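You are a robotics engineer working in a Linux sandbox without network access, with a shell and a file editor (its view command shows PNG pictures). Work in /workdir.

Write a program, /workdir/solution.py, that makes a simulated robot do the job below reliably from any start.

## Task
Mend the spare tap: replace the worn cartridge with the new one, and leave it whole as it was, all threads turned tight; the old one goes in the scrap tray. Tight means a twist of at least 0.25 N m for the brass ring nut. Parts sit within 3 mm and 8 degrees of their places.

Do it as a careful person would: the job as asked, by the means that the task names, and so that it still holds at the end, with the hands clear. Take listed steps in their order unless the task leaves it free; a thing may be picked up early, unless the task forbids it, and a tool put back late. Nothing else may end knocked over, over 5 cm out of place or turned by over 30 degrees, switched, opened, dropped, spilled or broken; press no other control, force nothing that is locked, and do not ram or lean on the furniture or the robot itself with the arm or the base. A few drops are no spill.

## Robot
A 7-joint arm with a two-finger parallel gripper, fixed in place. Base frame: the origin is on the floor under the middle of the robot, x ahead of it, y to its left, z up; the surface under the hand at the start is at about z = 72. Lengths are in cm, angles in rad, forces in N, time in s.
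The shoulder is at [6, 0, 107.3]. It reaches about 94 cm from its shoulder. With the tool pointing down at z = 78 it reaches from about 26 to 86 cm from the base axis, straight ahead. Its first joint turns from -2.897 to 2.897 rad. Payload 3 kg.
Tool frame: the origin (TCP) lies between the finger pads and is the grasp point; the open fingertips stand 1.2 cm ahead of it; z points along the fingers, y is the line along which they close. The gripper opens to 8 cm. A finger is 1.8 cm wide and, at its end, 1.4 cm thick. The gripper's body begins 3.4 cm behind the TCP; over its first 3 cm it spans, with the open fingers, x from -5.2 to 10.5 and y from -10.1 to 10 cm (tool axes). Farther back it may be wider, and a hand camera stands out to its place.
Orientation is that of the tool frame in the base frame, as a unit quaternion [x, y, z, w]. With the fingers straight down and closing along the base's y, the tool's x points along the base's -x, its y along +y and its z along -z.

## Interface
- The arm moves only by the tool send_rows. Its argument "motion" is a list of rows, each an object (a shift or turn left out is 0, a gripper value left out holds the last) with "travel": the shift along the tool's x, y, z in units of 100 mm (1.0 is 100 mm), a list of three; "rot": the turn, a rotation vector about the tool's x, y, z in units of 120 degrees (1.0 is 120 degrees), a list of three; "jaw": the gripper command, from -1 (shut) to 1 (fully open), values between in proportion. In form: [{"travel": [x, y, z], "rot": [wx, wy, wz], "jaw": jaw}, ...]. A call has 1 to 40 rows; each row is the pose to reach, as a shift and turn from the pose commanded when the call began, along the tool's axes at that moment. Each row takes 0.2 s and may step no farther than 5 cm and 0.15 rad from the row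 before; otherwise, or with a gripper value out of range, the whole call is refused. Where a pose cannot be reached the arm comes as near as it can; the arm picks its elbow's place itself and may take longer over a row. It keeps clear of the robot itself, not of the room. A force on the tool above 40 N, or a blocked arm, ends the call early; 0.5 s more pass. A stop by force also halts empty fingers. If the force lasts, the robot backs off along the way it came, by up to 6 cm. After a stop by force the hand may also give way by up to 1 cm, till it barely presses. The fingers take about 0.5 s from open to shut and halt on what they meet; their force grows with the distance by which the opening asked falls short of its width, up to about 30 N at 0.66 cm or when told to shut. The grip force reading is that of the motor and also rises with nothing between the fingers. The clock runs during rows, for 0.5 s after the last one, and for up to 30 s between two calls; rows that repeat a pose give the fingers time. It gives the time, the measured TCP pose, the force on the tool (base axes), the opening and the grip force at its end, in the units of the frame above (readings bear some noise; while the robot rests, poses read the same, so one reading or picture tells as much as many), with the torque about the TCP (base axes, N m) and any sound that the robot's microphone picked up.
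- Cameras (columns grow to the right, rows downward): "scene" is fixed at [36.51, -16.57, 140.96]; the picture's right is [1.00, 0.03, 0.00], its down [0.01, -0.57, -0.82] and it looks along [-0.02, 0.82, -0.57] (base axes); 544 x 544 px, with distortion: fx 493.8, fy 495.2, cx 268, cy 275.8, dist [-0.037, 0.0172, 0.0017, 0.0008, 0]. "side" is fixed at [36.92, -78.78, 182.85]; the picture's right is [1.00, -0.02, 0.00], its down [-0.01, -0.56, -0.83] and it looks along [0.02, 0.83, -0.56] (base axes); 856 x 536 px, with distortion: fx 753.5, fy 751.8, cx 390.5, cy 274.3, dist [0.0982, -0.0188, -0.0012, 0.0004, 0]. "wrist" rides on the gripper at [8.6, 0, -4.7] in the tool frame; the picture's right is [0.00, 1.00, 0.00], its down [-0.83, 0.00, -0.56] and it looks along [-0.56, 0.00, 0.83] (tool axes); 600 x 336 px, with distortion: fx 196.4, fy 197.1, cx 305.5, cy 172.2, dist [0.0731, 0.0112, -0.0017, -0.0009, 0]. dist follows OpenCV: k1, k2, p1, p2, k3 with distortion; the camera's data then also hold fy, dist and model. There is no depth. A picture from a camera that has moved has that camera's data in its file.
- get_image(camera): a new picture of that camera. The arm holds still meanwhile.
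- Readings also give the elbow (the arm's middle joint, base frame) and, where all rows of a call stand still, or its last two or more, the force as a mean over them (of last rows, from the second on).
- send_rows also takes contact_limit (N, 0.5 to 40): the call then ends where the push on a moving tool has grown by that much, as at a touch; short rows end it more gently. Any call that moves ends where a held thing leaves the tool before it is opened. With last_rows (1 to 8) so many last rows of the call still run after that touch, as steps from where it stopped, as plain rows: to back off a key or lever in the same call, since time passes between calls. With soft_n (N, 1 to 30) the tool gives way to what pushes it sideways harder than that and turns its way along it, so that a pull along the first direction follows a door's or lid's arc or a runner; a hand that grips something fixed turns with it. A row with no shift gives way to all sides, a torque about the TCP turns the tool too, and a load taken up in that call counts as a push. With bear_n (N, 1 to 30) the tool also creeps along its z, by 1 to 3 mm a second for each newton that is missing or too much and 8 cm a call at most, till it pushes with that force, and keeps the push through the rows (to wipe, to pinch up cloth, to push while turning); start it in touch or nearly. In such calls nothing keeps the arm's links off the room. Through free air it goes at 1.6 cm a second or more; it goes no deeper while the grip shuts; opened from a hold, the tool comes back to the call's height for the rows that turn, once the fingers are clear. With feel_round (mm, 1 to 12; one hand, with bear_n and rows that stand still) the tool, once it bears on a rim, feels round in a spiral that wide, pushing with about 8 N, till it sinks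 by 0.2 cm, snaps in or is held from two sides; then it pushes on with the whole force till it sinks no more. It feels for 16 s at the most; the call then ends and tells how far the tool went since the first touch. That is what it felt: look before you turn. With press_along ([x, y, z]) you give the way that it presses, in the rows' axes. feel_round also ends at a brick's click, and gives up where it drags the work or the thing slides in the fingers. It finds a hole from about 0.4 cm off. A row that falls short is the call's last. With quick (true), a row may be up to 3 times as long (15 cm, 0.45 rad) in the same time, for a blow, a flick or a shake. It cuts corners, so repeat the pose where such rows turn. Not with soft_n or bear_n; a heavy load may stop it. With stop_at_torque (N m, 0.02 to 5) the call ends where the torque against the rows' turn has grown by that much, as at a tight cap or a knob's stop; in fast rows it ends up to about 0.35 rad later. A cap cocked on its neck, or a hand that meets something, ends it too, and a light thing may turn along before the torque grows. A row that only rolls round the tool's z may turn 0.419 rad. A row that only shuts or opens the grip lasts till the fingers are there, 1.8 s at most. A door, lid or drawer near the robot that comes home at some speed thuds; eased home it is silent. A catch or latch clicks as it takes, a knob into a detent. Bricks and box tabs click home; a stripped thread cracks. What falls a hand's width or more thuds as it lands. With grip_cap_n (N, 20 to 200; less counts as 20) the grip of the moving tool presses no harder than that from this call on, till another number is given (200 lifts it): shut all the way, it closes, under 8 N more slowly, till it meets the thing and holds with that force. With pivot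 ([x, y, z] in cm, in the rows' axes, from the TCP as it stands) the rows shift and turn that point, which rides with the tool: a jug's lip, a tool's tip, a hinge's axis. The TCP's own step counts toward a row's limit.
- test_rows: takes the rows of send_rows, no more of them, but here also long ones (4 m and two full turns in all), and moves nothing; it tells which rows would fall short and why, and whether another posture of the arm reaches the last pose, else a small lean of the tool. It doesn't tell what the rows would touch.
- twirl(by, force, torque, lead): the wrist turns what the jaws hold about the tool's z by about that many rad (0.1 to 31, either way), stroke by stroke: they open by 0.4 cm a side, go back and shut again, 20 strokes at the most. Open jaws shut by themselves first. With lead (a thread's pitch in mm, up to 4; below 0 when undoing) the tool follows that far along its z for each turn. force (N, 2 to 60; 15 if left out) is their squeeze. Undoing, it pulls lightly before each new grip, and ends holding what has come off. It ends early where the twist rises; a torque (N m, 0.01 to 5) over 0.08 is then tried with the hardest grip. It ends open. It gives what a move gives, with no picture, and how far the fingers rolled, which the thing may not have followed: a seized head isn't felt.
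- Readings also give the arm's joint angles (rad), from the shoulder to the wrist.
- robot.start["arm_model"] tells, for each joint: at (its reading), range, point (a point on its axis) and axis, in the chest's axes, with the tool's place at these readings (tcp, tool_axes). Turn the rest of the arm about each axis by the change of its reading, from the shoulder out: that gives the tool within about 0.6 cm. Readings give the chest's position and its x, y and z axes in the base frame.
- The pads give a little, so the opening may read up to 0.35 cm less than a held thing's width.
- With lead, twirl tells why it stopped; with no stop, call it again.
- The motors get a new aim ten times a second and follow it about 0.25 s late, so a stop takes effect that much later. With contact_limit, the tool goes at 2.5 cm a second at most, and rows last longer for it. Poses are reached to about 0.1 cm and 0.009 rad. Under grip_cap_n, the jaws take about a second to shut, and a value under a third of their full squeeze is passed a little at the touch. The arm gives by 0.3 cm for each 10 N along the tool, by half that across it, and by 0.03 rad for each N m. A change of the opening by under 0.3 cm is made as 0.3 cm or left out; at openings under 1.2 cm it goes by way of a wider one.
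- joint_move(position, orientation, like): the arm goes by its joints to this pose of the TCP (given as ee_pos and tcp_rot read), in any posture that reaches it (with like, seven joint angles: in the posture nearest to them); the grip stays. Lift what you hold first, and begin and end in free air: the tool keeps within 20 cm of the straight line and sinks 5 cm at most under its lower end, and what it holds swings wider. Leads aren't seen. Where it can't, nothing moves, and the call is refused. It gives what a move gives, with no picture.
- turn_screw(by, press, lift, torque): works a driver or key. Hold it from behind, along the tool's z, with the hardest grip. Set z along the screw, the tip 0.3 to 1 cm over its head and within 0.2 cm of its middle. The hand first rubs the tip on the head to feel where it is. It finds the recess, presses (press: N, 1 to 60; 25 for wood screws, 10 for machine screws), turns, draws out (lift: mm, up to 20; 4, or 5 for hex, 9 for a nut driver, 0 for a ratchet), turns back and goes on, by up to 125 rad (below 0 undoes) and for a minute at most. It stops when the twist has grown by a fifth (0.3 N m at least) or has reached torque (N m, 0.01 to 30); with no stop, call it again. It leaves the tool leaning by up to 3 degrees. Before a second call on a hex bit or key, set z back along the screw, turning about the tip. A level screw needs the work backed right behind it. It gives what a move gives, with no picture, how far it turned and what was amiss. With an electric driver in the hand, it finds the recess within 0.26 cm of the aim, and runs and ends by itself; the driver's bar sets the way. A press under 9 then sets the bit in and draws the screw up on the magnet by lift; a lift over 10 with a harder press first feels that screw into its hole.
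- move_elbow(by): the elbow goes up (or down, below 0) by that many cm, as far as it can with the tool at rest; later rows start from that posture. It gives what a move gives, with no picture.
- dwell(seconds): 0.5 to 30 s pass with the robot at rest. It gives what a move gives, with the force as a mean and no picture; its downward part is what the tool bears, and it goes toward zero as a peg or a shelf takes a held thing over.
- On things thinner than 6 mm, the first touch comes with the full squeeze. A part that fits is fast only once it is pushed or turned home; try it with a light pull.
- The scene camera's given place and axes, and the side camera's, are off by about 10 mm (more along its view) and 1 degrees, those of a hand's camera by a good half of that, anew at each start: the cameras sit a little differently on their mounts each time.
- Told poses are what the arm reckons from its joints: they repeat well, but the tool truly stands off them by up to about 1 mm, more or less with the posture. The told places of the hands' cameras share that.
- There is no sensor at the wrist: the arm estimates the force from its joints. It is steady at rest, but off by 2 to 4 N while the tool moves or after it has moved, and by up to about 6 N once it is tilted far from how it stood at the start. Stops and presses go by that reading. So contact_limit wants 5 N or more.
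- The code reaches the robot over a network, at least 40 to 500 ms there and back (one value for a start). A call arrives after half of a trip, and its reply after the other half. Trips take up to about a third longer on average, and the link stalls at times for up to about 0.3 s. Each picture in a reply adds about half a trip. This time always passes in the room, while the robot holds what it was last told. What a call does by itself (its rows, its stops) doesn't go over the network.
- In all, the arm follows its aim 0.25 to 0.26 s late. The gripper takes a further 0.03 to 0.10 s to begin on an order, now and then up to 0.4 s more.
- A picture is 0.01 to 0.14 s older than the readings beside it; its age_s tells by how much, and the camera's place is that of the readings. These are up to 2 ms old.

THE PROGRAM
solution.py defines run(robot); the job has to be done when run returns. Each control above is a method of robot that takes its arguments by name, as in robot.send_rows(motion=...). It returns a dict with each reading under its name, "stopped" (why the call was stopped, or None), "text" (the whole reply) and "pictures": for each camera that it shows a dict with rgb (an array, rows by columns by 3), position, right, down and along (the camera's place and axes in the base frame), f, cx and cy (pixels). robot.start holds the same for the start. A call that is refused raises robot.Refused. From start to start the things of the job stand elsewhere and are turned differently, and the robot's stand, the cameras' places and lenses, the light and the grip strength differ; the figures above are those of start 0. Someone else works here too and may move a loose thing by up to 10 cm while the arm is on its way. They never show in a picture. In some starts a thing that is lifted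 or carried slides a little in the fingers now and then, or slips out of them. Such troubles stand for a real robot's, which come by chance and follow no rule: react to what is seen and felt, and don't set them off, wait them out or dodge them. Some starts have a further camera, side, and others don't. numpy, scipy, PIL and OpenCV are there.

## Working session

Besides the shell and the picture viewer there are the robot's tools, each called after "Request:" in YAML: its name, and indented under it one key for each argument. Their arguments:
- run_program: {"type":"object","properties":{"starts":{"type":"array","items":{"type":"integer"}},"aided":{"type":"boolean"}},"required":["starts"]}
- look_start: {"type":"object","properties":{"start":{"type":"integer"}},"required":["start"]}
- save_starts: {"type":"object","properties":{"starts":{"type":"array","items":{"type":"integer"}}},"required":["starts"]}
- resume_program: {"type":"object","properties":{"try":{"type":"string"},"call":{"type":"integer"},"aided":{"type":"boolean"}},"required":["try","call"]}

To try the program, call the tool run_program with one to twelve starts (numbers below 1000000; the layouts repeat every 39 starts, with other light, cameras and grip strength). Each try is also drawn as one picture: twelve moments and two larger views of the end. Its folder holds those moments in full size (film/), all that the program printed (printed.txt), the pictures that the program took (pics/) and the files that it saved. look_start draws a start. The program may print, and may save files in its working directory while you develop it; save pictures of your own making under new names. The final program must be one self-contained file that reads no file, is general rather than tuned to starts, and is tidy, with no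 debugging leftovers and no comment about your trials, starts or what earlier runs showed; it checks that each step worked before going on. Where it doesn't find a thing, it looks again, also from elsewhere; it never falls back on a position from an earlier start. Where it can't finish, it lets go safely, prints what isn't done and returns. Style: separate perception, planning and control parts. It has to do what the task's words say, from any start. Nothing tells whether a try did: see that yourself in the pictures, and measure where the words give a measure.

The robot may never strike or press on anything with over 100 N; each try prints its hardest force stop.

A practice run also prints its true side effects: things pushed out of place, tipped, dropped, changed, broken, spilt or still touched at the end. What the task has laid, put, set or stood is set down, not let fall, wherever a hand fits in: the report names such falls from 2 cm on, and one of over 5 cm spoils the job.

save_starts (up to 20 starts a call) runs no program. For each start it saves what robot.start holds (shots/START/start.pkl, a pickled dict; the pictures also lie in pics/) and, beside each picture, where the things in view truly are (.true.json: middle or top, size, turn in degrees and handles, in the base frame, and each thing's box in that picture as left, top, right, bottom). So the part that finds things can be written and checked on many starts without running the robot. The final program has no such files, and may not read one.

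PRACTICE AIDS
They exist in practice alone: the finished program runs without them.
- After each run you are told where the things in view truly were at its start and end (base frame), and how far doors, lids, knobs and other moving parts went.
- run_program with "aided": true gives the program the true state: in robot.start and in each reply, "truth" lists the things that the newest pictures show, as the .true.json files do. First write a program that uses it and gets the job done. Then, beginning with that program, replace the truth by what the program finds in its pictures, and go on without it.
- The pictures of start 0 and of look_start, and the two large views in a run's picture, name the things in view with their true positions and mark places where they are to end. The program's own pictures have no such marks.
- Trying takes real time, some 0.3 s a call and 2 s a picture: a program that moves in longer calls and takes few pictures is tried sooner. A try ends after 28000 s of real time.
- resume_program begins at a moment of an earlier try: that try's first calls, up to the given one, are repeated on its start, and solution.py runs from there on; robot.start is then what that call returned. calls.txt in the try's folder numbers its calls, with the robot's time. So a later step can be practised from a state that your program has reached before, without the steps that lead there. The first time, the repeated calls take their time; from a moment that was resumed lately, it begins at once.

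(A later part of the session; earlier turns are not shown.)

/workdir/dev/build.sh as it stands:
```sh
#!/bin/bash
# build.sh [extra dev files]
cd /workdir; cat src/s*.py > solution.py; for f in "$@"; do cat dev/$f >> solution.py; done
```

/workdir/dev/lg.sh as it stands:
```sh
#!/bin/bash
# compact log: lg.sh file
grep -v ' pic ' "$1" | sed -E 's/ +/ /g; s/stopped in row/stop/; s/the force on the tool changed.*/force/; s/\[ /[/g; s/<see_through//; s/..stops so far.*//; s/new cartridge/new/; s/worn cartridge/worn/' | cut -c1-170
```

```bash
cd /workdir && sed -n 23,200p runs/081_start230/log.txt | grep -v " pic " | cut -c1-200 | head -60
```

```text
      ## locate new cartridge at [-14.7    7.29   0.01] yaw 147 tilt 0 | err [ 0.04  0.05 -0.04] yaw -5 tilt 0 rib False 2.8s
 23     test every row is in reach 
 24     test every row is in reach 
 25 t291 travel<pick<carry            n24 [-11.39  -3.33  95.54] [326   0   0] q3 10 q7 -77 F[-1  0  2] w 8.00    
 26 t297 travel<pick<carry            n24 [-15.05   0.45  83.55] [402  60   0] q3 -43 q7 -66 F[ 1  1 -1] w 8.00    
 27 t298 jaws<pick<carry              n3 [-15.04   0.45  83.55] [402  60   0] q3 -43 q7 -66 F[ 1  1 -1] w 4.20    
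 28 t300 pick<carry<stand_up          n2 [-14.97   0.53  83.53] [402  60   0] q3 -43 q7 -66 F[ 1  2 -1] w 4.20    
      ## find_again support 11.4 moved [0.23 0.34 0.  ]
      ## confirm new cartridge at [-14.7    7.29   0.01] yaw 147 tilt 0 | err [ 0.04  0.05 -0.04] yaw -5 tilt 0 0.3s
 30 t302 pick<carry<stand_up          n4 [-14.75   5.08  80.9 ] [403  60   0] q3 -29 q7 -85 F[0 0 0] w 4.20    
      ## find_again support 8.5 moved [0.21 0.28 0.  ]
      ## confirm new cartridge at [-14.7    7.29   0.01] yaw 147 tilt 0 | err [ 0.04  0.05 -0.04] yaw -5 tilt 0 0.2s
 32 t304 feel<pick<carry              n4 [-14.69   6.44  80.03] [403  60   0] q3 -23 q7 -97 F[ 1  0 -1] w 4.20    
 33 t306 jaws<close_on<pick           n3 [-14.75   6.43  80.04] [402  60   0] q3 -23 q7 -97 F[ 2  1 -1] w 0.81    
 34 t313 travel<land<carry            n31 [-15.42  -9.01  82.52] [360  60   0] q3 -19 q7 -59 F[0 2 0] w 0.81 off[0.11 0.02 0.04] tilt 0   
 35 t316 feel<land<carry              n11 [-15.51  -9.09  80.05] [360  60   0] q3 -19 q7 -58 F[0 0 0] w 0.81 off[0.1  0.03 0.07] tilt 0  stopped in row 9: the force on the tool changed by as much a 
 36 t317 jaws<let_go<land             n3 [-15.47  -9.02  80.05] [360  60   0] q3 -19 q7 -58 F[2 1 0] w 4.11    
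      ## set_aside LOST [31.17 72.24 75.2 ]
      ## install LOST [31.17 72.24 75.2 ]
 37 t319 withdraw<recover<see_through n5 [-19.75 -13.27  83.54] [360  60   0] q3 -17 q7 -57 F[ 1  1 -1] w 4.11    
 38 t320 jaws<withdraw<recover        n3 [-19.74 -13.26  83.52] [360  60   0] q3 -17 q7 -57 F[ 0  1 -1] w 8.00    
 39 t326 travel<look_round<locate     n21 [-14.83  -8.46  95.42] [411   0   0] q3 16 q7 -155 F[ 0 -1  1] w 8.00    
 41 t331 travel<look_round<locate     n19 [-15.    -8.56  95.55] [291   0   0] q3 -3 q7 -41 F[ 0  0 -1] w 8.00    
 43 t336 travel<look_round<locate     n19 [-14.97  -8.49  95.46] [171   0   0] q3 -23 q7 72 F[0 0 0] w 8.00    
      ## look_round support 10.6 tilt 0 2.3s
      ## locate new cartridge at [-14.92  -8.5    0.01] yaw 94 tilt 0 | err [-0.04  0.03 -0.04] yaw 3 tilt 0 rib True 2.3s
 45 t341 travel<measure_tap<install   n9 [-0.    0.04 96.07] [225   0   0] q3 -14 q7 10 F[0 0 1] w 8.00    
      ## measure_tap tap [47.67 67.63 73.  ] yaw -45.2 | err [-0.01  0.02] -0.2 0.2s
 47 t345 travel<pick<install          n10 [-14.89  -8.54  86.4 ] [184   0   0] q3 -18 q7 59 F[-1  0  1] w 8.00    
 48 t346 jaws<pick<install            n3 [-14.91  -8.54  86.44] [184   0   0] q3 -18 q7 59 F[-1  0  1] w 4.00    
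 49 t348 pick<install<see_through     n2 [-14.85  -8.4   86.43] [184   0   0] q3 -19 q7 59 F[-2 -1 -1] w 4.00    
      ## find_again support 13.4 moved [-0.03  0.04  0.  ]
      ## confirm new cartridge at [-14.9   -8.47   0.01] yaw 94 tilt 0 | err [-0.04  0.03 -0.04] yaw 3 tilt 0 0.2s
 51 t350 pick<install<see_through     n4 [-14.86  -8.52  81.84] [184   0   0] q3 -19 q7 58 F[0 0 0] w 4.00    
      ## find_again support 11.4 moved [-0.01  0.02  0.  ]
      ## confirm new cartridge at [-14.9   -8.47   0.01] yaw 94 tilt 0 | err [-0.04  0.03 -0.04] yaw 3 tilt 0 0.2s
 53 t353 feel<pick<install            n6 [-14.95  -8.47  79.35] [184   0   0] q3 -18 q7 58 F[2 0 1] w 4.00    
 54 t354 jaws<close_on<pick           n3 [-14.97  -8.49  79.37] [184   0   0] q3 -18 q7 58 F[1 0 1] w 0.85    
 55 t361 travel<insert<install        n27 [ 0.03  0.01 94.4 ] [314   0   0] q3 1 q7 -76 F[0 0 1] w 0.85 off[-0.05 -0.01 -0.  ] tilt 0   
 56 t365 feel<insert<install          n18 [ 0.09 -0.02 88.59] [315   0   0] q3 2 q7 -76 F[-2 -2  2] w 0.85 off[-0.04  0.03 -0.01] tilt 0  stopped in row 18: the force on the tool changed by as much  
 57 t368 press_home<install<see_through n10 [ 0.07  0.03 88.55] [315   0   0] q3 2 q7 -76 F[ 0 -1 15] w 0.85 off[-0.1   0.02  0.05] tilt 0   
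 58 t369 let_go<press_home<install    n2 [ 0.03  0.03 88.56] [315   0   0] q3 2 q7 -76 F[ 0  0 11] w 0.85    
 59 t371 jaws<let_go<press_home       n3 [ 0.03  0.01 88.58] [315   0   0] q3 2 q7 -76 F[0 0 2] w 4.04    
 60 t373 withdraw<install<see_through n5 [ 0.08 -0.07 94.88] [315   0   0] q3 2 q7 -76 F[ 0 -1  2] w 4.04    
 61 t375 jaws<withdraw<install        n3 [ 0.08 -0.08 94.87] [315   0   0] q3 2 q7 -76 F[ 0 -1  2] w 8.00    
      ## install ======== new cartridge True 1.1s
 62 t376 jaws<let_go<stand_clear      n3 [ 0.08 -0.07 94.87] [315   0   0] q3 2 q7 -76 F[ 0 -1  2] w 8.00    
 63 t378 withdraw<stand_clear<_run    n5 [  0.32  -0.9  101.81] [315   0   0] q3 3 q7 -76 F[0 0 1] w 8.00    
 64 t382 travel<stand_clear<_run      n15 [ -0.07 -13.95 105.05] [225   0   0] q3 -10 q7 14 F[ 0 -1  0] w 8.00    
{'name': 'chrome lever', 'centre': [36.9, 50.9, 74.2], 'size': [12.5, 4.4, 4.3], 'yaw': -45.0, 'tilt': 0, 'foot_top_z': [72.0, 76.3]}
{'name': 'chrome dome', 'centre': [26.2, 61.6, 73.3], 'size': [5.5, 5.5, 2.6], 'yaw': -45.0, 'tilt': 0, 'foot_top_z': [72.0, 74.6]}
{'name': 'brass ring nut', 'centre': [18.4, 69.3, 73.0], 'size': [4.9, 4.9, 1.9], 'yaw': -80.0, 'tilt': 0, 'foot_top_z': [72.0, 73.9]}
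{'name': 'worn cartridge', 'centre': [58.8, 48.1, 76.9], 'size': [3.5, 3.7, 6.9], 'yaw': 0.0, 'tilt': 0, 'foot_top_z': [73.4, 80.3]}
{'name': 'new cartridge', 'centre': [47.6, 67.6, 85.7], 'size': [3.5, 3.7, 6.9], 'yaw': -46.0, 'tilt': 0, 'foot_top_z': [82.2, 89.1]}
{'name': 'spare tap', 'centre': [51.4, 63.9, 79.3], 'size': [23.5, 12.0, 12.6], 'yaw': -45.0, 'tilt': 0, 'foot_top_z': [73.0, 85.6]}
```

View /workdir/runs/081_start230/film.png

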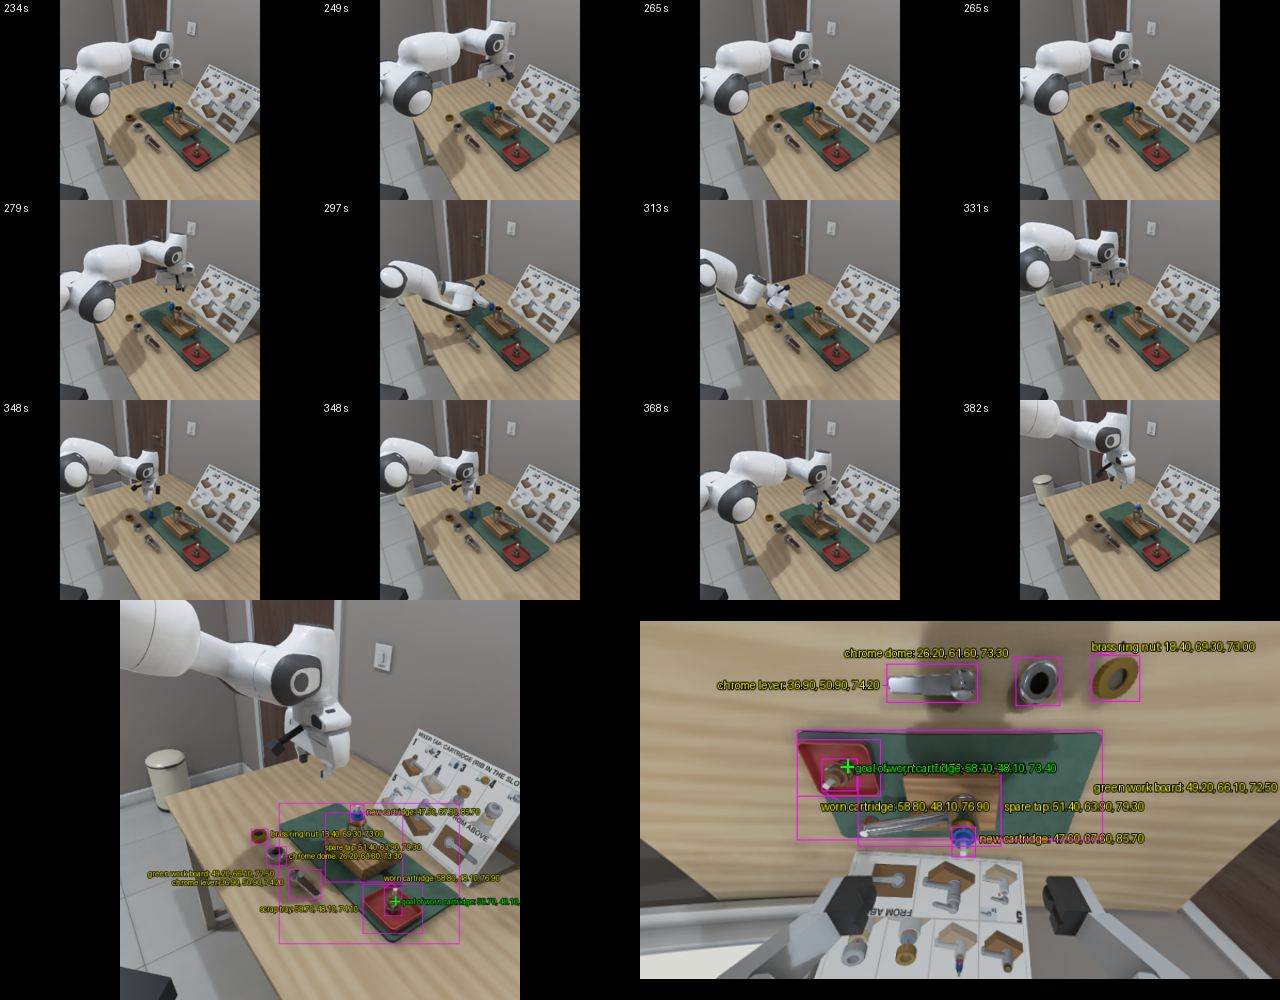

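```bash
cd /workdir && dev/build.sh && python dev/unused.py; awk 'length>120' solution.py | wc -l; wc -l solution.py; python -m pyflakes solution.py 2>&1 | head; rm -rf src_bak_082; cp -r src src_bak_082; cp solution.py solution_final_082.py
```

```text
def run
1726 lines
0
1725 solution.py
python3.13: No module named pyflakes
```

Request:
run_program:
  starts: [231,232,233,234,235,236,237,238,239,240,241,242]

```text
start 231: the program ran to its end; ended at 523 s after 231 calls; force stops 0; side effects: none; picture: runs/082_start231/film.png
truly, at the start (base frame, cm): new cartridge middle [38.2, 68.8, 76.5], turned 15.0 degrees; chrome dome middle [47.7, 60.5, 85.5], turned -45.0 degrees; chrome lever middle [50.6, 57.6, 89.0], turned -45.0 degrees; scrap tray top [58.7, 41.0, 73.4], turned -45.0 degrees; scrap tray middle [58.7, 41.0, 74.1], turned -45.0 degrees
truly, at the end (base frame, cm): new cartridge middle [47.6, 60.4, 85.7], turned -44.0 degrees; chrome dome middle [47.6, 60.4, 85.5], turned -44.0 degrees; chrome lever middle [50.5, 57.6, 89.0], turned -44.0 degrees; worn cartridge middle [58.8, 41.0, 76.9], turned 0.0 degrees; scrap tray top [58.7, 41.0, 73.4], turned -45.0 degrees; spare tap middle [51.4, 56.7, 79.3], turned -45.0 degrees; green work board middle [49.2, 59.0, 72.5], turned -45.0 degrees; scrap tray middle [58.7, 41.0, 74.1], turned -45.0 degrees; tap leaflet middle [61.5, 80.3, 85.3], turned -44.0 degrees
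Done: take off the lever
Done: take off the dome
Done: take off the ring nut
Done: put the worn cartridge in the scrap tray
Done: fit the new cartridge
The ring nut is not seen where it was.
The ring nut took a twist of about 0.63 N m.
Done: fit the ring nut
Done: fit the dome
Done: fit the lever

start 232: the program ran to its end; ended at 504 s after 202 calls; force stops 0; side effects: none; picture: runs/082_start232/film.png
truly, at the start (base frame, cm): new cartridge middle [35.7, 62.2, 76.5], turned -20.0 degrees; chrome dome middle [47.7, 53.4, 85.5], turned -45.0 degrees; chrome lever middle [50.6, 50.5, 89.0], turned -45.0 degrees; scrap tray top [58.7, 33.9, 73.4], turned -45.0 degrees
truly, at the end (base frame, cm): new cartridge middle [47.8, 53.4, 85.7], turned -45.0 degrees; chrome dome middle [47.8, 53.4, 85.5], turned -46.0 degrees; chrome lever middle [50.7, 50.5, 89.0], turned -45.0 degrees; worn cartridge middle [58.8, 34.0, 76.9], turned 0.0 degrees; scrap tray top [58.7, 33.9, 73.4], turned -45.0 degrees; spare tap middle [51.5, 49.7, 79.3], turned -46.0 degrees; green work board middle [49.1, 52.0, 72.5], turned -45.0 degrees; scrap tray middle [58.7, 33.9, 74.1], turned -45.0 degrees
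Done: take off the lever
Done: take off the dome
Done: take off the ring nut
Done: put the worn cartridge in the scrap tray
Done: fit the new cartridge
The ring nut took a twist of about 0.61 N m.
Done: fit the ring nut
Done: fit the dome
Done: fit the lever

start 233: the program ran to its end; ended at 438 s after 225 calls; force stops 0; side effects: none; picture: runs/082_start233/film.png
truly, at the start (base frame, cm): new cartridge middle [35.5, 71.8, 76.5], turned -82.0 degrees; chrome dome middle [47.7, 60.5, 85.5], turned -45.0 degrees; chrome lever middle [50.6, 57.6, 89.0], turned -45.0 degrees; scrap tray top [58.7, 41.0, 73.4], turned -45.0 degrees
truly, at the end (base frame, cm): new cartridge middle [47.6, 60.3, 85.7], turned -45.0 degrees; chrome dome middle [47.7, 60.5, 85.5], turned -45.0 degrees; chrome lever middle [50.6, 57.6, 89.0], turned -45.0 degrees; worn cartridge middle [58.8, 41.0, 76.9], turned 0.0 degrees; scrap tray top [58.7, 41.0, 73.4], turned -45.0 degrees; spare tap middle [51.4, 56.8, 79.3], turned -45.0 degrees; green work board middle [49.2, 59.0, 72.5], turned -45.0 degrees; scrap tray middle [58.7, 41.0, 74.1], turned -45.0 degrees
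Done: take off the lever
Done: take off the dome
Done: take off the ring nut
Done: put the worn cartridge in the scrap tray
Done: fit the new cartridge
The ring nut took a twist of about 0.59 N m.
Done: fit the ring nut
Done: fit the dome
Done: fit the lever

start 234: the program ran to its end; ended at 454 s after 211 calls; force stops 0; side effects: none; picture: runs/082_start234/film.png
truly, at the start (base frame, cm): new cartridge middle [27.2, 68.1, 76.5], turned -5.0 degrees; chrome dome middle [40.7, 60.5, 85.5], turned -45.0 degrees; chrome lever middle [43.5, 57.6, 89.0], turned -45.0 degrees; scrap tray top [51.6, 41.0, 73.4], turned -45.0 degrees
truly, at the end (base frame, cm): new cartridge middle [40.5, 60.4, 85.7], turned -44.0 degrees; chrome dome middle [40.5, 60.5, 85.5], turned -45.0 degrees; chrome lever middle [43.4, 57.6, 89.0], turned -44.0 degrees; worn cartridge middle [51.7, 41.1, 76.9], turned 1.0 degrees; scrap tray top [51.6, 41.0, 73.4], turned -45.0 degrees; spare tap middle [44.2, 56.8, 79.3], turned -45.0 degrees; green work board middle [42.1, 59.1, 72.5], turned -45.0 degrees; scrap tray middle [51.6, 41.0, 74.1], turned -45.0 degrees
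Done: take off the lever
Done: take off the dome
Done: take off the ring nut
Done: put the worn cartridge in the scrap tray
Done: fit the new cartridge
The ring nut took a twist of about 0.67 N m.
Done: fit the ring nut
Done: fit the dome
Done: fit the lever

start 235: the program ran to its end; ended at 544 s after 260 calls; force stops 0; side effects: none; picture: runs/082_start235/film.png
truly, at the start (base frame, cm): new cartridge middle [41.3, 69.7, 76.5], turned 123.0 degrees; chrome dome middle [51.3, 64.0, 85.5], turned -45.0 degrees; chrome lever middle [54.1, 61.1, 89.0], turned -45.0 degrees; scrap tray top [62.2, 44.5, 73.4], turned -45.0 degrees
truly, at the end (base frame, cm): new cartridge middle [51.2, 64.0, 85.7], turned -45.0 degrees; chrome dome middle [51.2, 64.1, 85.5], turned -79.0 degrees; chrome lever middle [54.1, 61.2, 89.0], turned -45.0 degrees; worn cartridge middle [62.4, 44.7, 76.9], turned 0.0 degrees; scrap tray top [62.2, 44.6, 73.4], turned -45.0 degrees; spare tap middle [54.9, 60.3, 79.3], turned -45.0 degrees; green work board middle [52.7, 62.6, 72.5], turned -45.0 degrees; scrap tray middle [62.2, 44.6, 74.1], turned -45.0 degrees
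Done: take off the lever
Done: take off the dome
Done: take off the ring nut
Done: put the worn cartridge in the scrap tray
Done: fit the new cartridge
The ring nut took a twist of about 0.60 N m.
Done: fit the ring nut
The dome slipped out of the fingers.
Done: fit the dome
Done: fit the lever

start 236: the program ran to its end; ended at 450 s after 219 calls; force stops 0; side effects: none; picture: runs/082_start236/film.png
truly, at the start (base frame, cm): new cartridge middle [41.0, 66.1, 76.5], turned -88.0 degrees; chrome dome middle [51.3, 56.9, 85.5], turned -45.0 degrees; chrome lever middle [54.1, 54.0, 89.0], turned -45.0 degrees; scrap tray top [62.2, 37.5, 73.4], turned -45.0 degrees; spare tap middle [55.0, 53.2, 79.3], turned -45.0 degrees
truly, at the end (base frame, cm): new cartridge middle [51.2, 57.0, 85.7], turned -45.0 degrees; chrome dome middle [51.3, 57.0, 85.5], turned -45.0 degrees; chrome lever middle [54.1, 54.1, 89.0], turned -46.0 degrees; worn cartridge middle [62.4, 37.6, 76.9], turned 0.0 degrees; scrap tray top [62.2, 37.5, 73.4], turned -45.0 degrees; spare tap middle [54.9, 53.3, 79.3], turned -45.0 degrees; green work board middle [52.7, 55.5, 72.5], turned -45.0 degrees; scrap tray middle [62.2, 37.5, 74.1], turned -45.0 degrees
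Done: take off the lever
Done: take off the dome
Done: take off the ring nut
Done: put the worn cartridge in the scrap tray
Done: fit the new cartridge
The ring nut took a twist of about 0.74 N m.
Done: fit the ring nut
Done: fit the dome
Done: fit the lever

start 237: the program ran to its end; ended at 439 s after 218 calls; force stops 0; side effects: none; picture: runs/082_start237/film.png
truly, at the start (base frame, cm): new cartridge middle [33.4, 69.2, 76.5], turned 31.0 degrees; chrome dome middle [44.2, 64.0, 85.5], turned -45.0 degrees; chrome lever middle [47.1, 61.1, 89.0], turned -45.0 degrees; scrap tray top [55.2, 44.5, 73.4], turned -45.0 degrees; scrap tray middle [55.2, 44.5, 74.1], turned -45.0 degrees
truly, at the end (base frame, cm): new cartridge middle [44.3, 64.0, 85.7], turned -47.0 degrees; chrome dome middle [44.3, 64.0, 85.5], turned -47.0 degrees; chrome lever middle [47.1, 61.1, 89.0], turned -47.0 degrees; worn cartridge middle [55.1, 44.5, 76.9], turned 0.0 degrees; scrap tray top [55.2, 44.6, 73.4], turned -45.0 degrees; spare tap middle [47.9, 60.2, 79.3], turned -47.0 degrees; green work board middle [45.6, 62.6, 72.5], turned -45.0 degrees; scrap tray middle [55.2, 44.6, 74.1], turned -45.0 degrees
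Done: take off the lever
Done: take off the dome
Done: take off the ring nut
Done: put the worn cartridge in the scrap tray
Done: fit the new cartridge
The ring nut took a twist of about 0.54 N m.
Done: fit the ring nut
Done: fit the dome
Done: fit the lever

start 238: the program ran to its end; ended at 483 s after 241 calls; force stops 0; side effects: none; picture: runs/082_start238/film.png
truly, at the start (base frame, cm): new cartridge middle [36.7, 67.5, 76.5], turned -79.0 degrees; chrome dome middle [47.7, 60.5, 85.5], turned -45.0 degrees; chrome lever middle [50.6, 57.6, 89.0], turned -45.0 degrees; scrap tray top [58.7, 41.0, 73.4], turned -45.0 degrees
truly, at the end (base frame, cm): new cartridge middle [47.5, 60.4, 85.7], turned -44.0 degrees; chrome dome middle [47.5, 60.4, 85.5], turned -58.0 degrees; chrome lever middle [50.5, 57.6, 89.0], turned -44.0 degrees; worn cartridge middle [58.5, 40.9, 76.9], turned 0.0 degrees; scrap tray top [58.7, 41.0, 73.4], turned -45.0 degrees; spare tap middle [51.3, 56.7, 79.3], turned -45.0 degrees; green work board middle [49.1, 59.0, 72.5], turned -45.0 degrees; scrap tray middle [58.7, 41.0, 74.1], turned -45.0 degrees
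Done: take off the lever
The dome slipped out of the fingers.
Done: take off the dome
Done: take off the ring nut
Done: put the worn cartridge in the scrap tray
Done: fit the new cartridge
The ring nut took a twist of about 0.61 N m.
Done: fit the ring nut
Done: fit the dome
Done: fit the lever

start 239: the program ran to its end; ended at 438 s after 223 calls; force stops 0; side effects: none; picture: runs/082_start239/film.png
truly, at the start (base frame, cm): new cartridge middle [33.7, 68.3, 76.5], turned 116.0 degrees; chrome dome middle [44.2, 64.0, 85.5], turned -45.0 degrees; chrome lever middle [47.1, 61.1, 89.0], turned -45.0 degrees; scrap tray top [55.2, 44.5, 73.4], turned -45.0 degrees; scrap tray middle [55.2, 44.5, 74.1], turned -45.0 degrees
truly, at the end (base frame, cm): new cartridge middle [44.1, 64.0, 85.7], turned -46.0 degrees; chrome dome middle [44.2, 64.0, 85.5], turned -45.0 degrees; chrome lever middle [47.1, 61.1, 89.0], turned -45.0 degrees; worn cartridge middle [55.3, 44.7, 76.9], turned 0.0 degrees; scrap tray top [55.2, 44.6, 73.4], turned -45.0 degrees; spare tap middle [47.9, 60.3, 79.3], turned -45.0 degrees; green work board middle [45.6, 62.6, 72.5], turned -45.0 degrees; scrap tray middle [55.2, 44.6, 74.1], turned -45.0 degrees
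Done: take off the lever
Done: take off the dome
Done: take off the ring nut
Done: put the worn cartridge in the scrap tray
Done: fit the new cartridge
The ring nut took a twist of about 0.64 N m.
Done: fit the ring nut
Done: fit the dome
Done: fit the lever

start 240: the program ran to its end; ended at 426 s after 211 calls; force stops 0; side effects: none; picture: runs/082_start240/film.png
truly, at the start (base frame, cm): new cartridge middle [43.9, 69.1, 76.5], turned 64.0 degrees; chrome dome middle [54.8, 60.5, 85.5], turned -45.0 degrees; chrome lever middle [57.7, 57.6, 89.0], turned -45.0 degrees; scrap tray top [65.8, 41.0, 73.4], turned -45.0 degrees
truly, at the end (base frame, cm): new cartridge middle [54.6, 60.5, 85.7], turned -46.0 degrees; chrome dome middle [54.7, 60.5, 85.5], turned -46.0 degrees; chrome lever middle [57.6, 57.6, 89.0], turned -45.0 degrees; worn cartridge middle [65.5, 40.9, 76.9], turned 0.0 degrees; scrap tray top [65.8, 41.0, 73.4], turned -45.0 degrees; spare tap middle [58.4, 56.8, 79.3], turned -45.0 degrees; green work board middle [56.2, 59.1, 72.5], turned -45.0 degrees; scrap tray middle [65.8, 41.0, 74.1], turned -45.0 degrees
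Done: take off the lever
Done: take off the dome
Done: take off the ring nut
Done: put the worn cartridge in the scrap tray
Done: fit the new cartridge
The ring nut took a twist of about 0.53 N m.
Done: fit the ring nut
Done: fit the dome
Done: fit the lever

start 241: the program ran to its end; ended at 511 s after 239 calls; force stops 0; side effects: none; picture: runs/082_start241/film.png
truly, at the start (base frame, cm): new cartridge middle [38.8, 58.7, 76.5], turned 113.0 degrees; chrome dome middle [51.3, 49.9, 85.5], turned -45.0 degrees; chrome lever middle [54.1, 47.0, 89.0], turned -45.0 degrees; scrap tray top [62.2, 30.4, 73.4], turned -45.0 degrees
truly, at the end (base frame, cm): new cartridge middle [51.2, 49.8, 85.7], turned -46.0 degrees; chrome dome middle [51.2, 49.9, 85.5], turned -45.0 degrees; chrome lever middle [54.1, 47.0, 89.0], turned -45.0 degrees; worn cartridge middle [62.5, 30.5, 76.9], turned 0.0 degrees; scrap tray top [62.2, 30.4, 73.4], turned -45.0 degrees; spare tap middle [54.9, 46.2, 79.3], turned -45.0 degrees; green work board middle [52.7, 48.4, 72.5], turned -45.0 degrees; scrap tray middle [62.2, 30.4, 74.1], turned -45.0 degrees
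Done: take off the lever
Done: take off the dome
Done: take off the ring nut
Done: put the worn cartridge in the scrap tray
Done: fit the new cartridge
The ring nut is not seen where it was.
The ring nut took a twist of about 0.75 N m.
Done: fit the ring nut
Done: fit the dome
Done: fit the lever

start 242: the program ran to its end; ended at 555 s after 219 calls; force stops 0; side effects: none; picture: runs/082_start242/film.png
truly, at the start (base frame, cm): new cartridge middle [34.3, 54.0, 76.5], turned -5.0 degrees; chrome dome middle [47.7, 46.3, 85.5], turned -45.0 degrees; chrome lever middle [50.6, 43.4, 89.0], turned -45.0 degrees; scrap tray top [58.7, 26.9, 73.4], turned -45.0 degrees
truly, at the end (base frame, cm): new cartridge middle [47.7, 46.3, 85.7], turned -45.0 degrees; chrome dome middle [47.7, 46.4, 85.5], turned 162.0 degrees; chrome lever middle [50.5, 43.5, 89.0], turned -45.0 degrees; worn cartridge middle [58.7, 27.0, 76.9], turned 0.0 degrees; scrap tray top [58.7, 26.9, 73.4], turned -45.0 degrees; spare tap middle [51.4, 42.6, 79.3], turned -45.0 degrees; green work board middle [49.2, 44.9, 72.5], turned -45.0 degrees; scrap tray middle [58.7, 26.9, 74.1], turned -45.0 degrees
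Done: take off the lever
Done: take off the dome
Done: take off the ring nut
Done: put the worn cartridge in the scrap tray
Done: fit the new cartridge
The ring nut took a twist of about 0.55 N m.
Done: fit the ring nut
The dome is not seen where it was.
Done: fit the dome
Done: fit the lever
```

View /workdir/runs/082_start235/film.png

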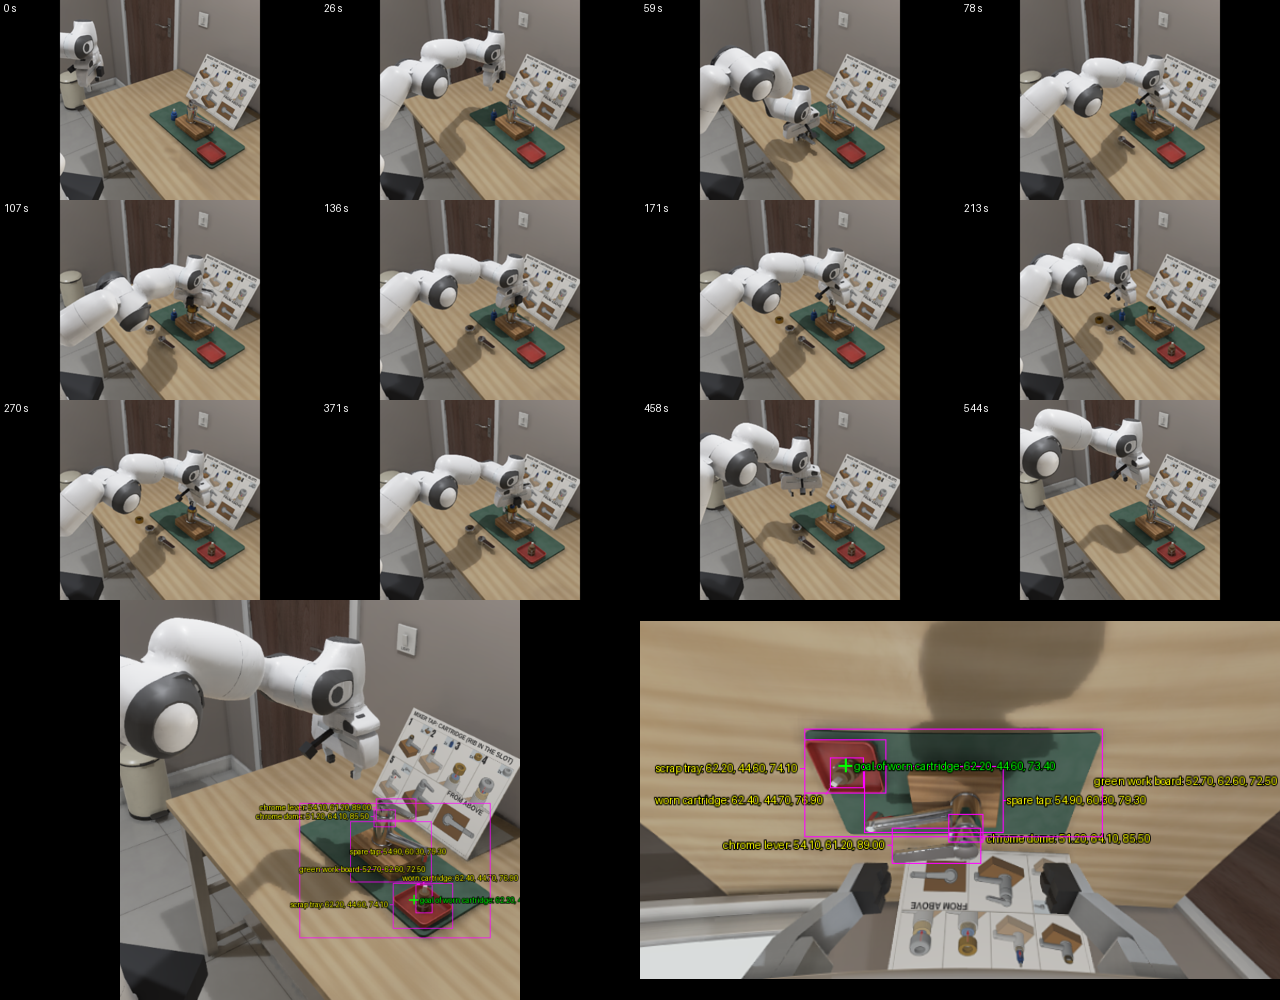

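```bash
cd /workdir && cat dev/drop.py; cat dev/sm.sh
```

```text
# ---- development: deliberate drops ----
DROP_RATE, DROP_MAX = 0.3, 3
_ga = Proxy.__getattr__
def _getattr(s, name):
    call = _ga(s, name)
    if name != 'send_rows': return call
    if 'dice' not in s.__dict__: s.dice = np.random.default_rng(int(abs(s.start['ee_pos'][0] * 1e4) + np.sum(s.start['pictures']['wrist']['rgb'][::50, ::50], dtype=int))); s.drops = 0
    def wrapped(**kw):
        rows = kw['motion']
        if s.job.arm.load and len(rows) > 12 and len(kw) == 1 and abs(rows[-1]['travel'][0]) + abs(rows[-1]['travel'][1]) > 0.3 and s.drops < DROP_MAX and s.dice.random() < DROP_RATE:
            k = int(s.dice.integers(1, len(rows))); s.drops += 1
            log('      !!!! DROP', s.job.arm.load.part.name, 'row', k, 'of', len(rows))
            call(motion=rows[:k] + [dict(rows[k], jaw=min(s.job.arm.opening + 1.0, 8) / 4 - 1)] + [rows[k]] * 4)
            return call(motion=[{'jaw': -1}] * 3)
        return call(**kw)
    return wrapped
Proxy.__getattr__ = _getattr
#!/bin/bash
# summary of unusual events in runs
for r in "$@"; do echo "=== $r  $(grep -c Done $r/printed.txt) done; $(grep -v Done $r/printed.txt | head -3 | cut -c1-150)"; /workdir/dev/lg.sh $r/log.txt | grep -E 'LOST|DROP|## locate|left the tool|False [0-9]|Traceback|Error|out of reach|passed its limit|^ [0-9]+ t[0-9]+ insert<' | grep -v 'install LOST\|set_aside LOST\|scrap LOST' | cut -c1-150; done
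```

```bash
cd /workdir && dev/build.sh proxy.py drop.py && echo ok
```

```text
ok
```

Request:
run_program:
  starts: [1029,1030,1031,1032,1033,1034,1035,1036]
  aided: true

```text
start 1029: the program ran to its end; ended at 782 s after 350 calls; force stops 0; side effects: none; picture: runs/083_start1029/film.png
truly, at the start (base frame, cm): new cartridge middle [34.3, 68.1, 76.5], turned -5.0 degrees; chrome dome middle [47.7, 60.5, 85.5], turned -45.0 degrees; chrome lever middle [50.6, 57.6, 89.0], turned -45.0 degrees; scrap tray top [58.7, 41.0, 73.4], turned -45.0 degrees
truly, at the end (base frame, cm): new cartridge middle [47.7, 60.4, 85.7], turned -45.0 degrees; chrome dome middle [47.8, 60.5, 85.5], turned -37.0 degrees; chrome lever middle [50.7, 57.6, 89.0], turned -44.0 degrees; worn cartridge middle [60.4, 39.8, 75.1], turned 0.0 degrees; scrap tray top [58.7, 41.0, 73.4], turned -45.0 degrees; spare tap middle [51.5, 56.8, 79.3], turned -45.0 degrees; green work board middle [49.2, 59.0, 72.5], turned -45.0 degrees; scrap tray middle [58.7, 41.0, 74.1], turned -45.0 degrees
Done: take off the lever
Done: take off the dome
The ring nut slipped out of the fingers.
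Done: take off the ring nut
The worn cartridge slipped out of the fingers.
The worn cartridge slipped out of the fingers.
Done: put the worn cartridge in the scrap tray
The new cartridge is not seen where it was.
The new cartridge slipped out of the fingers.
Done: fit the new cartridge
The ring nut slipped out of the fingers.
The ring nut took a twist of about 0.76 N m.
Done: fit the ring nut
Done: fit the dome
Done: fit the lever

start 1030: the program ran to its end; ended at 1270 s after 408 calls; force stops 0; side effects: none; picture: runs/083_start1030/film.png
truly, at the start (base frame, cm): new cartridge middle [30.8, 71.7, 76.5], turned -5.0 degrees; chrome dome middle [44.2, 64.0, 85.5], turned -45.0 degrees; chrome lever middle [47.1, 61.1, 89.0], turned -45.0 degrees; scrap tray top [55.2, 44.5, 73.4], turned -45.0 degrees
truly, at the end (base frame, cm): new cartridge middle [44.1, 64.0, 85.7], turned -45.0 degrees; chrome dome middle [44.1, 64.0, 85.5], turned -166.0 degrees; chrome lever middle [41.6, 51.3, 75.2], turned -45.0 degrees; worn cartridge middle [55.3, 44.6, 76.9], turned 1.0 degrees; scrap tray top [55.2, 44.6, 73.4], turned -45.0 degrees; spare tap middle [47.8, 60.3, 79.3], turned -45.0 degrees; green work board middle [45.6, 62.6, 72.5], turned -45.0 degrees; scrap tray middle [55.2, 44.6, 74.1], turned -45.0 degrees
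Done: take off the lever
Done: take off the dome
Done: take off the ring nut
Done: put the worn cartridge in the scrap tray
Done: fit the new cartridge
The ring nut took a twist of about 0.68 N m.
Done: fit the ring nut
The dome slipped out of the fingers.
Done: fit the dome
The lever slipped out of the fingers.
Stopped: the lever would not go where it should. Not done: fit the lever

start 1031: the program ran to its end; ended at 783 s after 377 calls; force stops 1, the hardest at 40 N; side effects: none; picture: runs/083_start1031/film.png
truly, at the start (base frame, cm): new cartridge middle [44.9, 64.6, 76.5], turned -5.0 degrees; chrome dome middle [58.3, 56.9, 85.5], turned -45.0 degrees; chrome lever middle [61.2, 54.0, 89.0], turned -45.0 degrees; scrap tray top [69.3, 37.5, 73.4], turned -45.0 degrees
truly, at the end (base frame, cm): new cartridge middle [58.2, 56.9, 85.7], turned -44.0 degrees; chrome dome middle [58.3, 57.0, 85.5], turned -59.0 degrees; chrome lever middle [61.2, 54.1, 89.0], turned -45.0 degrees; worn cartridge middle [69.3, 37.5, 76.9], turned -18.0 degrees; scrap tray top [69.3, 37.5, 73.4], turned -45.0 degrees; spare tap middle [62.0, 53.2, 79.3], turned -45.0 degrees; green work board middle [59.8, 55.5, 72.5], turned -45.0 degrees; scrap tray middle [69.3, 37.5, 74.1], turned -45.0 degrees
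The lever slipped out of the fingers.
The lever is not seen where it was.
Done: take off the lever
Done: take off the dome
Done: take off the ring nut
The worn cartridge slipped out of the fingers.
Done: put the worn cartridge in the scrap tray
The new cartridge slipped out of the fingers.
The new cartridge slipped out of the fingers.
Done: fit the new cartridge
The ring nut took a twist of about 0.62 N m.
Done: fit the ring nut
Done: fit the dome
Done: fit the lever

start 1032: the program ran to its end; ended at 1005 s after 407 calls; force stops 1, the hardest at 40 N; side effects: none; picture: runs/083_start1032/film.png
truly, at the start (base frame, cm): new cartridge middle [41.4, 68.1, 76.5], turned -5.0 degrees; chrome dome middle [54.8, 60.5, 85.5], turned -45.0 degrees; chrome lever middle [57.7, 57.6, 89.0], turned -45.0 degrees; scrap tray top [65.8, 41.0, 73.4], turned -45.0 degrees
truly, at the end (base frame, cm): new cartridge middle [54.6, 60.5, 85.7], turned -46.0 degrees; chrome dome middle [54.7, 60.5, 85.5], turned -45.0 degrees; chrome lever middle [57.5, 57.6, 89.0], turned -46.0 degrees; worn cartridge middle [66.0, 39.8, 75.2], turned 178.0 degrees; scrap tray top [65.7, 41.0, 73.4], turned -45.0 degrees; spare tap middle [58.4, 56.8, 79.3], turned -45.0 degrees; green work board middle [56.2, 59.0, 72.5], turned -45.0 degrees; scrap tray middle [65.7, 41.0, 74.1], turned -45.0 degrees
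The lever slipped out of the fingers.
Done: take off the lever
Done: take off the dome
Done: take off the ring nut
The worn cartridge slipped out of the fingers.
Done: put the worn cartridge in the scrap tray
Done: fit the new cartridge
The ring nut slipped out of the fingers.
The ring nut took a twist of about 0.69 N m.
Done: fit the ring nut
Done: fit the dome
The lever is not seen where it was.
Done: fit the lever

start 1033: the program ran to its end; ended at 584 s after 274 calls; force stops 0; side effects: none; picture: runs/083_start1033/film.png
truly, at the start (base frame, cm): new cartridge middle [35.4, 79.0, 76.5], turned 30.0 degrees; chrome dome middle [47.7, 67.5, 85.5], turned -45.0 degrees; chrome lever middle [50.6, 64.7, 89.0], turned -45.0 degrees; scrap tray top [58.7, 48.1, 73.4], turned -45.0 degrees
truly, at the end (base frame, cm): new cartridge middle [47.6, 67.6, 85.7], turned -46.0 degrees; chrome dome middle [47.7, 67.6, 85.5], turned -46.0 degrees; chrome lever middle [50.5, 64.7, 89.0], turned -46.0 degrees; worn cartridge middle [58.8, 48.2, 76.9], turned -22.0 degrees; scrap tray top [58.7, 48.1, 73.4], turned -45.0 degrees; spare tap middle [51.3, 63.9, 79.3], turned -46.0 degrees; green work board middle [49.2, 66.1, 72.5], turned -45.0 degrees; scrap tray middle [58.7, 48.1, 74.1], turned -45.0 degrees
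Done: take off the lever
Done: take off the dome
Done: take off the ring nut
The worn cartridge slipped out of the fingers.
The worn cartridge slipped out of the fingers.
Done: put the worn cartridge in the scrap tray
The new cartridge slipped out of the fingers.
Done: fit the new cartridge
The ring nut took a twist of about 0.52 N m.
Done: fit the ring nut
Done: fit the dome
Done: fit the lever

start 1034: the program ran to its end; ended at 716 s after 332 calls; force stops 0; side effects: none; picture: runs/083_start1034/film.png
truly, at the start (base frame, cm): new cartridge middle [30.6, 66.4, 76.5], turned -140.0 degrees; chrome dome middle [44.2, 56.9, 85.5], turned -45.0 degrees; chrome lever middle [47.1, 54.0, 89.0], turned -45.0 degrees; scrap tray top [55.2, 37.5, 73.4], turned -45.0 degrees; spare tap middle [47.9, 53.2, 79.3], turned -45.0 degrees; green work board middle [45.6, 55.5, 72.5], turned -45.0 degrees
truly, at the end (base frame, cm): new cartridge middle [44.1, 56.9, 85.7], turned -44.0 degrees; chrome dome middle [44.2, 56.9, 85.5], turned 178.0 degrees; chrome lever middle [47.1, 54.1, 89.0], turned -45.0 degrees; worn cartridge middle [55.2, 37.4, 76.9], turned 0.0 degrees; scrap tray top [55.2, 37.5, 73.4], turned -45.0 degrees; spare tap middle [47.9, 53.2, 79.3], turned -45.0 degrees; green work board middle [45.6, 55.5, 72.5], turned -45.0 degrees; scrap tray middle [55.2, 37.5, 74.1], turned -45.0 degrees
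Done: take off the lever
The dome slipped out of the fingers.
Done: take off the dome
The ring nut slipped out of the fingers.
Done: take off the ring nut
The worn cartridge slipped out of the fingers.
Done: put the worn cartridge in the scrap tray
Done: fit the new cartridge
The ring nut took a twist of about 0.70 N m.
Done: fit the ring nut
Done: fit the dome
Done: fit the lever

start 1035: the program ran to its end; ended at 808 s after 387 calls; force stops 0; side effects: none; picture: runs/083_start1035/film.png
truly, at the start (base frame, cm): new cartridge middle [28.9, 68.5, 76.5], turned -67.0 degrees; chrome dome middle [40.7, 60.5, 85.5], turned -45.0 degrees; chrome lever middle [43.5, 57.6, 89.0], turned -45.0 degrees; scrap tray top [51.6, 41.0, 73.4], turned -45.0 degrees
truly, at the end (base frame, cm): new cartridge middle [40.8, 60.3, 85.7], turned -51.0 degrees; chrome dome middle [40.9, 60.3, 85.5], turned -125.0 degrees; chrome lever middle [43.5, 57.2, 89.0], turned -50.0 degrees; worn cartridge middle [51.7, 41.0, 76.9], turned 0.0 degrees; scrap tray top [51.6, 41.0, 73.4], turned -45.0 degrees; spare tap middle [44.2, 56.3, 79.3], turned -50.0 degrees; green work board middle [42.1, 59.1, 72.5], turned -45.0 degrees; scrap tray middle [51.6, 41.0, 74.1], turned -45.0 degrees
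Done: take off the lever
The dome slipped out of the fingers.
The dome is not seen where it was.
Done: take off the dome
The ring nut slipped out of the fingers.
Done: take off the ring nut
Done: put the worn cartridge in the scrap tray
The new cartridge slipped out of the fingers.
The new cartridge slipped out of the fingers.
Done: fit the new cartridge
The ring nut took a twist of about 0.49 N m.
Done: fit the ring nut
Done: fit the dome
Done: fit the lever

start 1036: the program ran to its end; ended at 714 s after 326 calls; force stops 0; side effects: none; picture: runs/083_start1036/film.png
truly, at the start (base frame, cm): new cartridge middle [39.4, 63.6, 76.5], turned 145.0 degrees; chrome dome middle [51.3, 56.9, 85.5], turned -45.0 degrees; chrome lever middle [54.1, 54.0, 89.0], turned -45.0 degrees; scrap tray top [62.2, 37.5, 73.4], turned -45.0 degrees
truly, at the end (base frame, cm): new cartridge middle [51.3, 56.9, 85.7], turned -46.0 degrees; chrome dome middle [51.3, 57.0, 85.5], turned -45.0 degrees; chrome lever middle [54.1, 54.1, 89.0], turned -46.0 degrees; worn cartridge middle [62.3, 36.2, 75.3], turned -136.0 degrees; scrap tray top [62.3, 37.5, 73.4], turned -45.0 degrees; spare tap middle [55.0, 53.3, 79.3], turned -45.0 degrees; green work board middle [52.7, 55.5, 72.5], turned -45.0 degrees; scrap tray middle [62.3, 37.5, 74.1], turned -45.0 degrees
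The lever slipped out of the fingers.
The lever slipped out of the fingers.
Done: take off the lever
Done: take off the dome
Done: take off the ring nut
The worn cartridge slipped out of the fingers.
Done: put the worn cartridge in the scrap tray
Done: fit the new cartridge
The ring nut took a twist of about 0.56 N m.
Done: fit the ring nut
Done: fit the dome
Done: fit the lever
```

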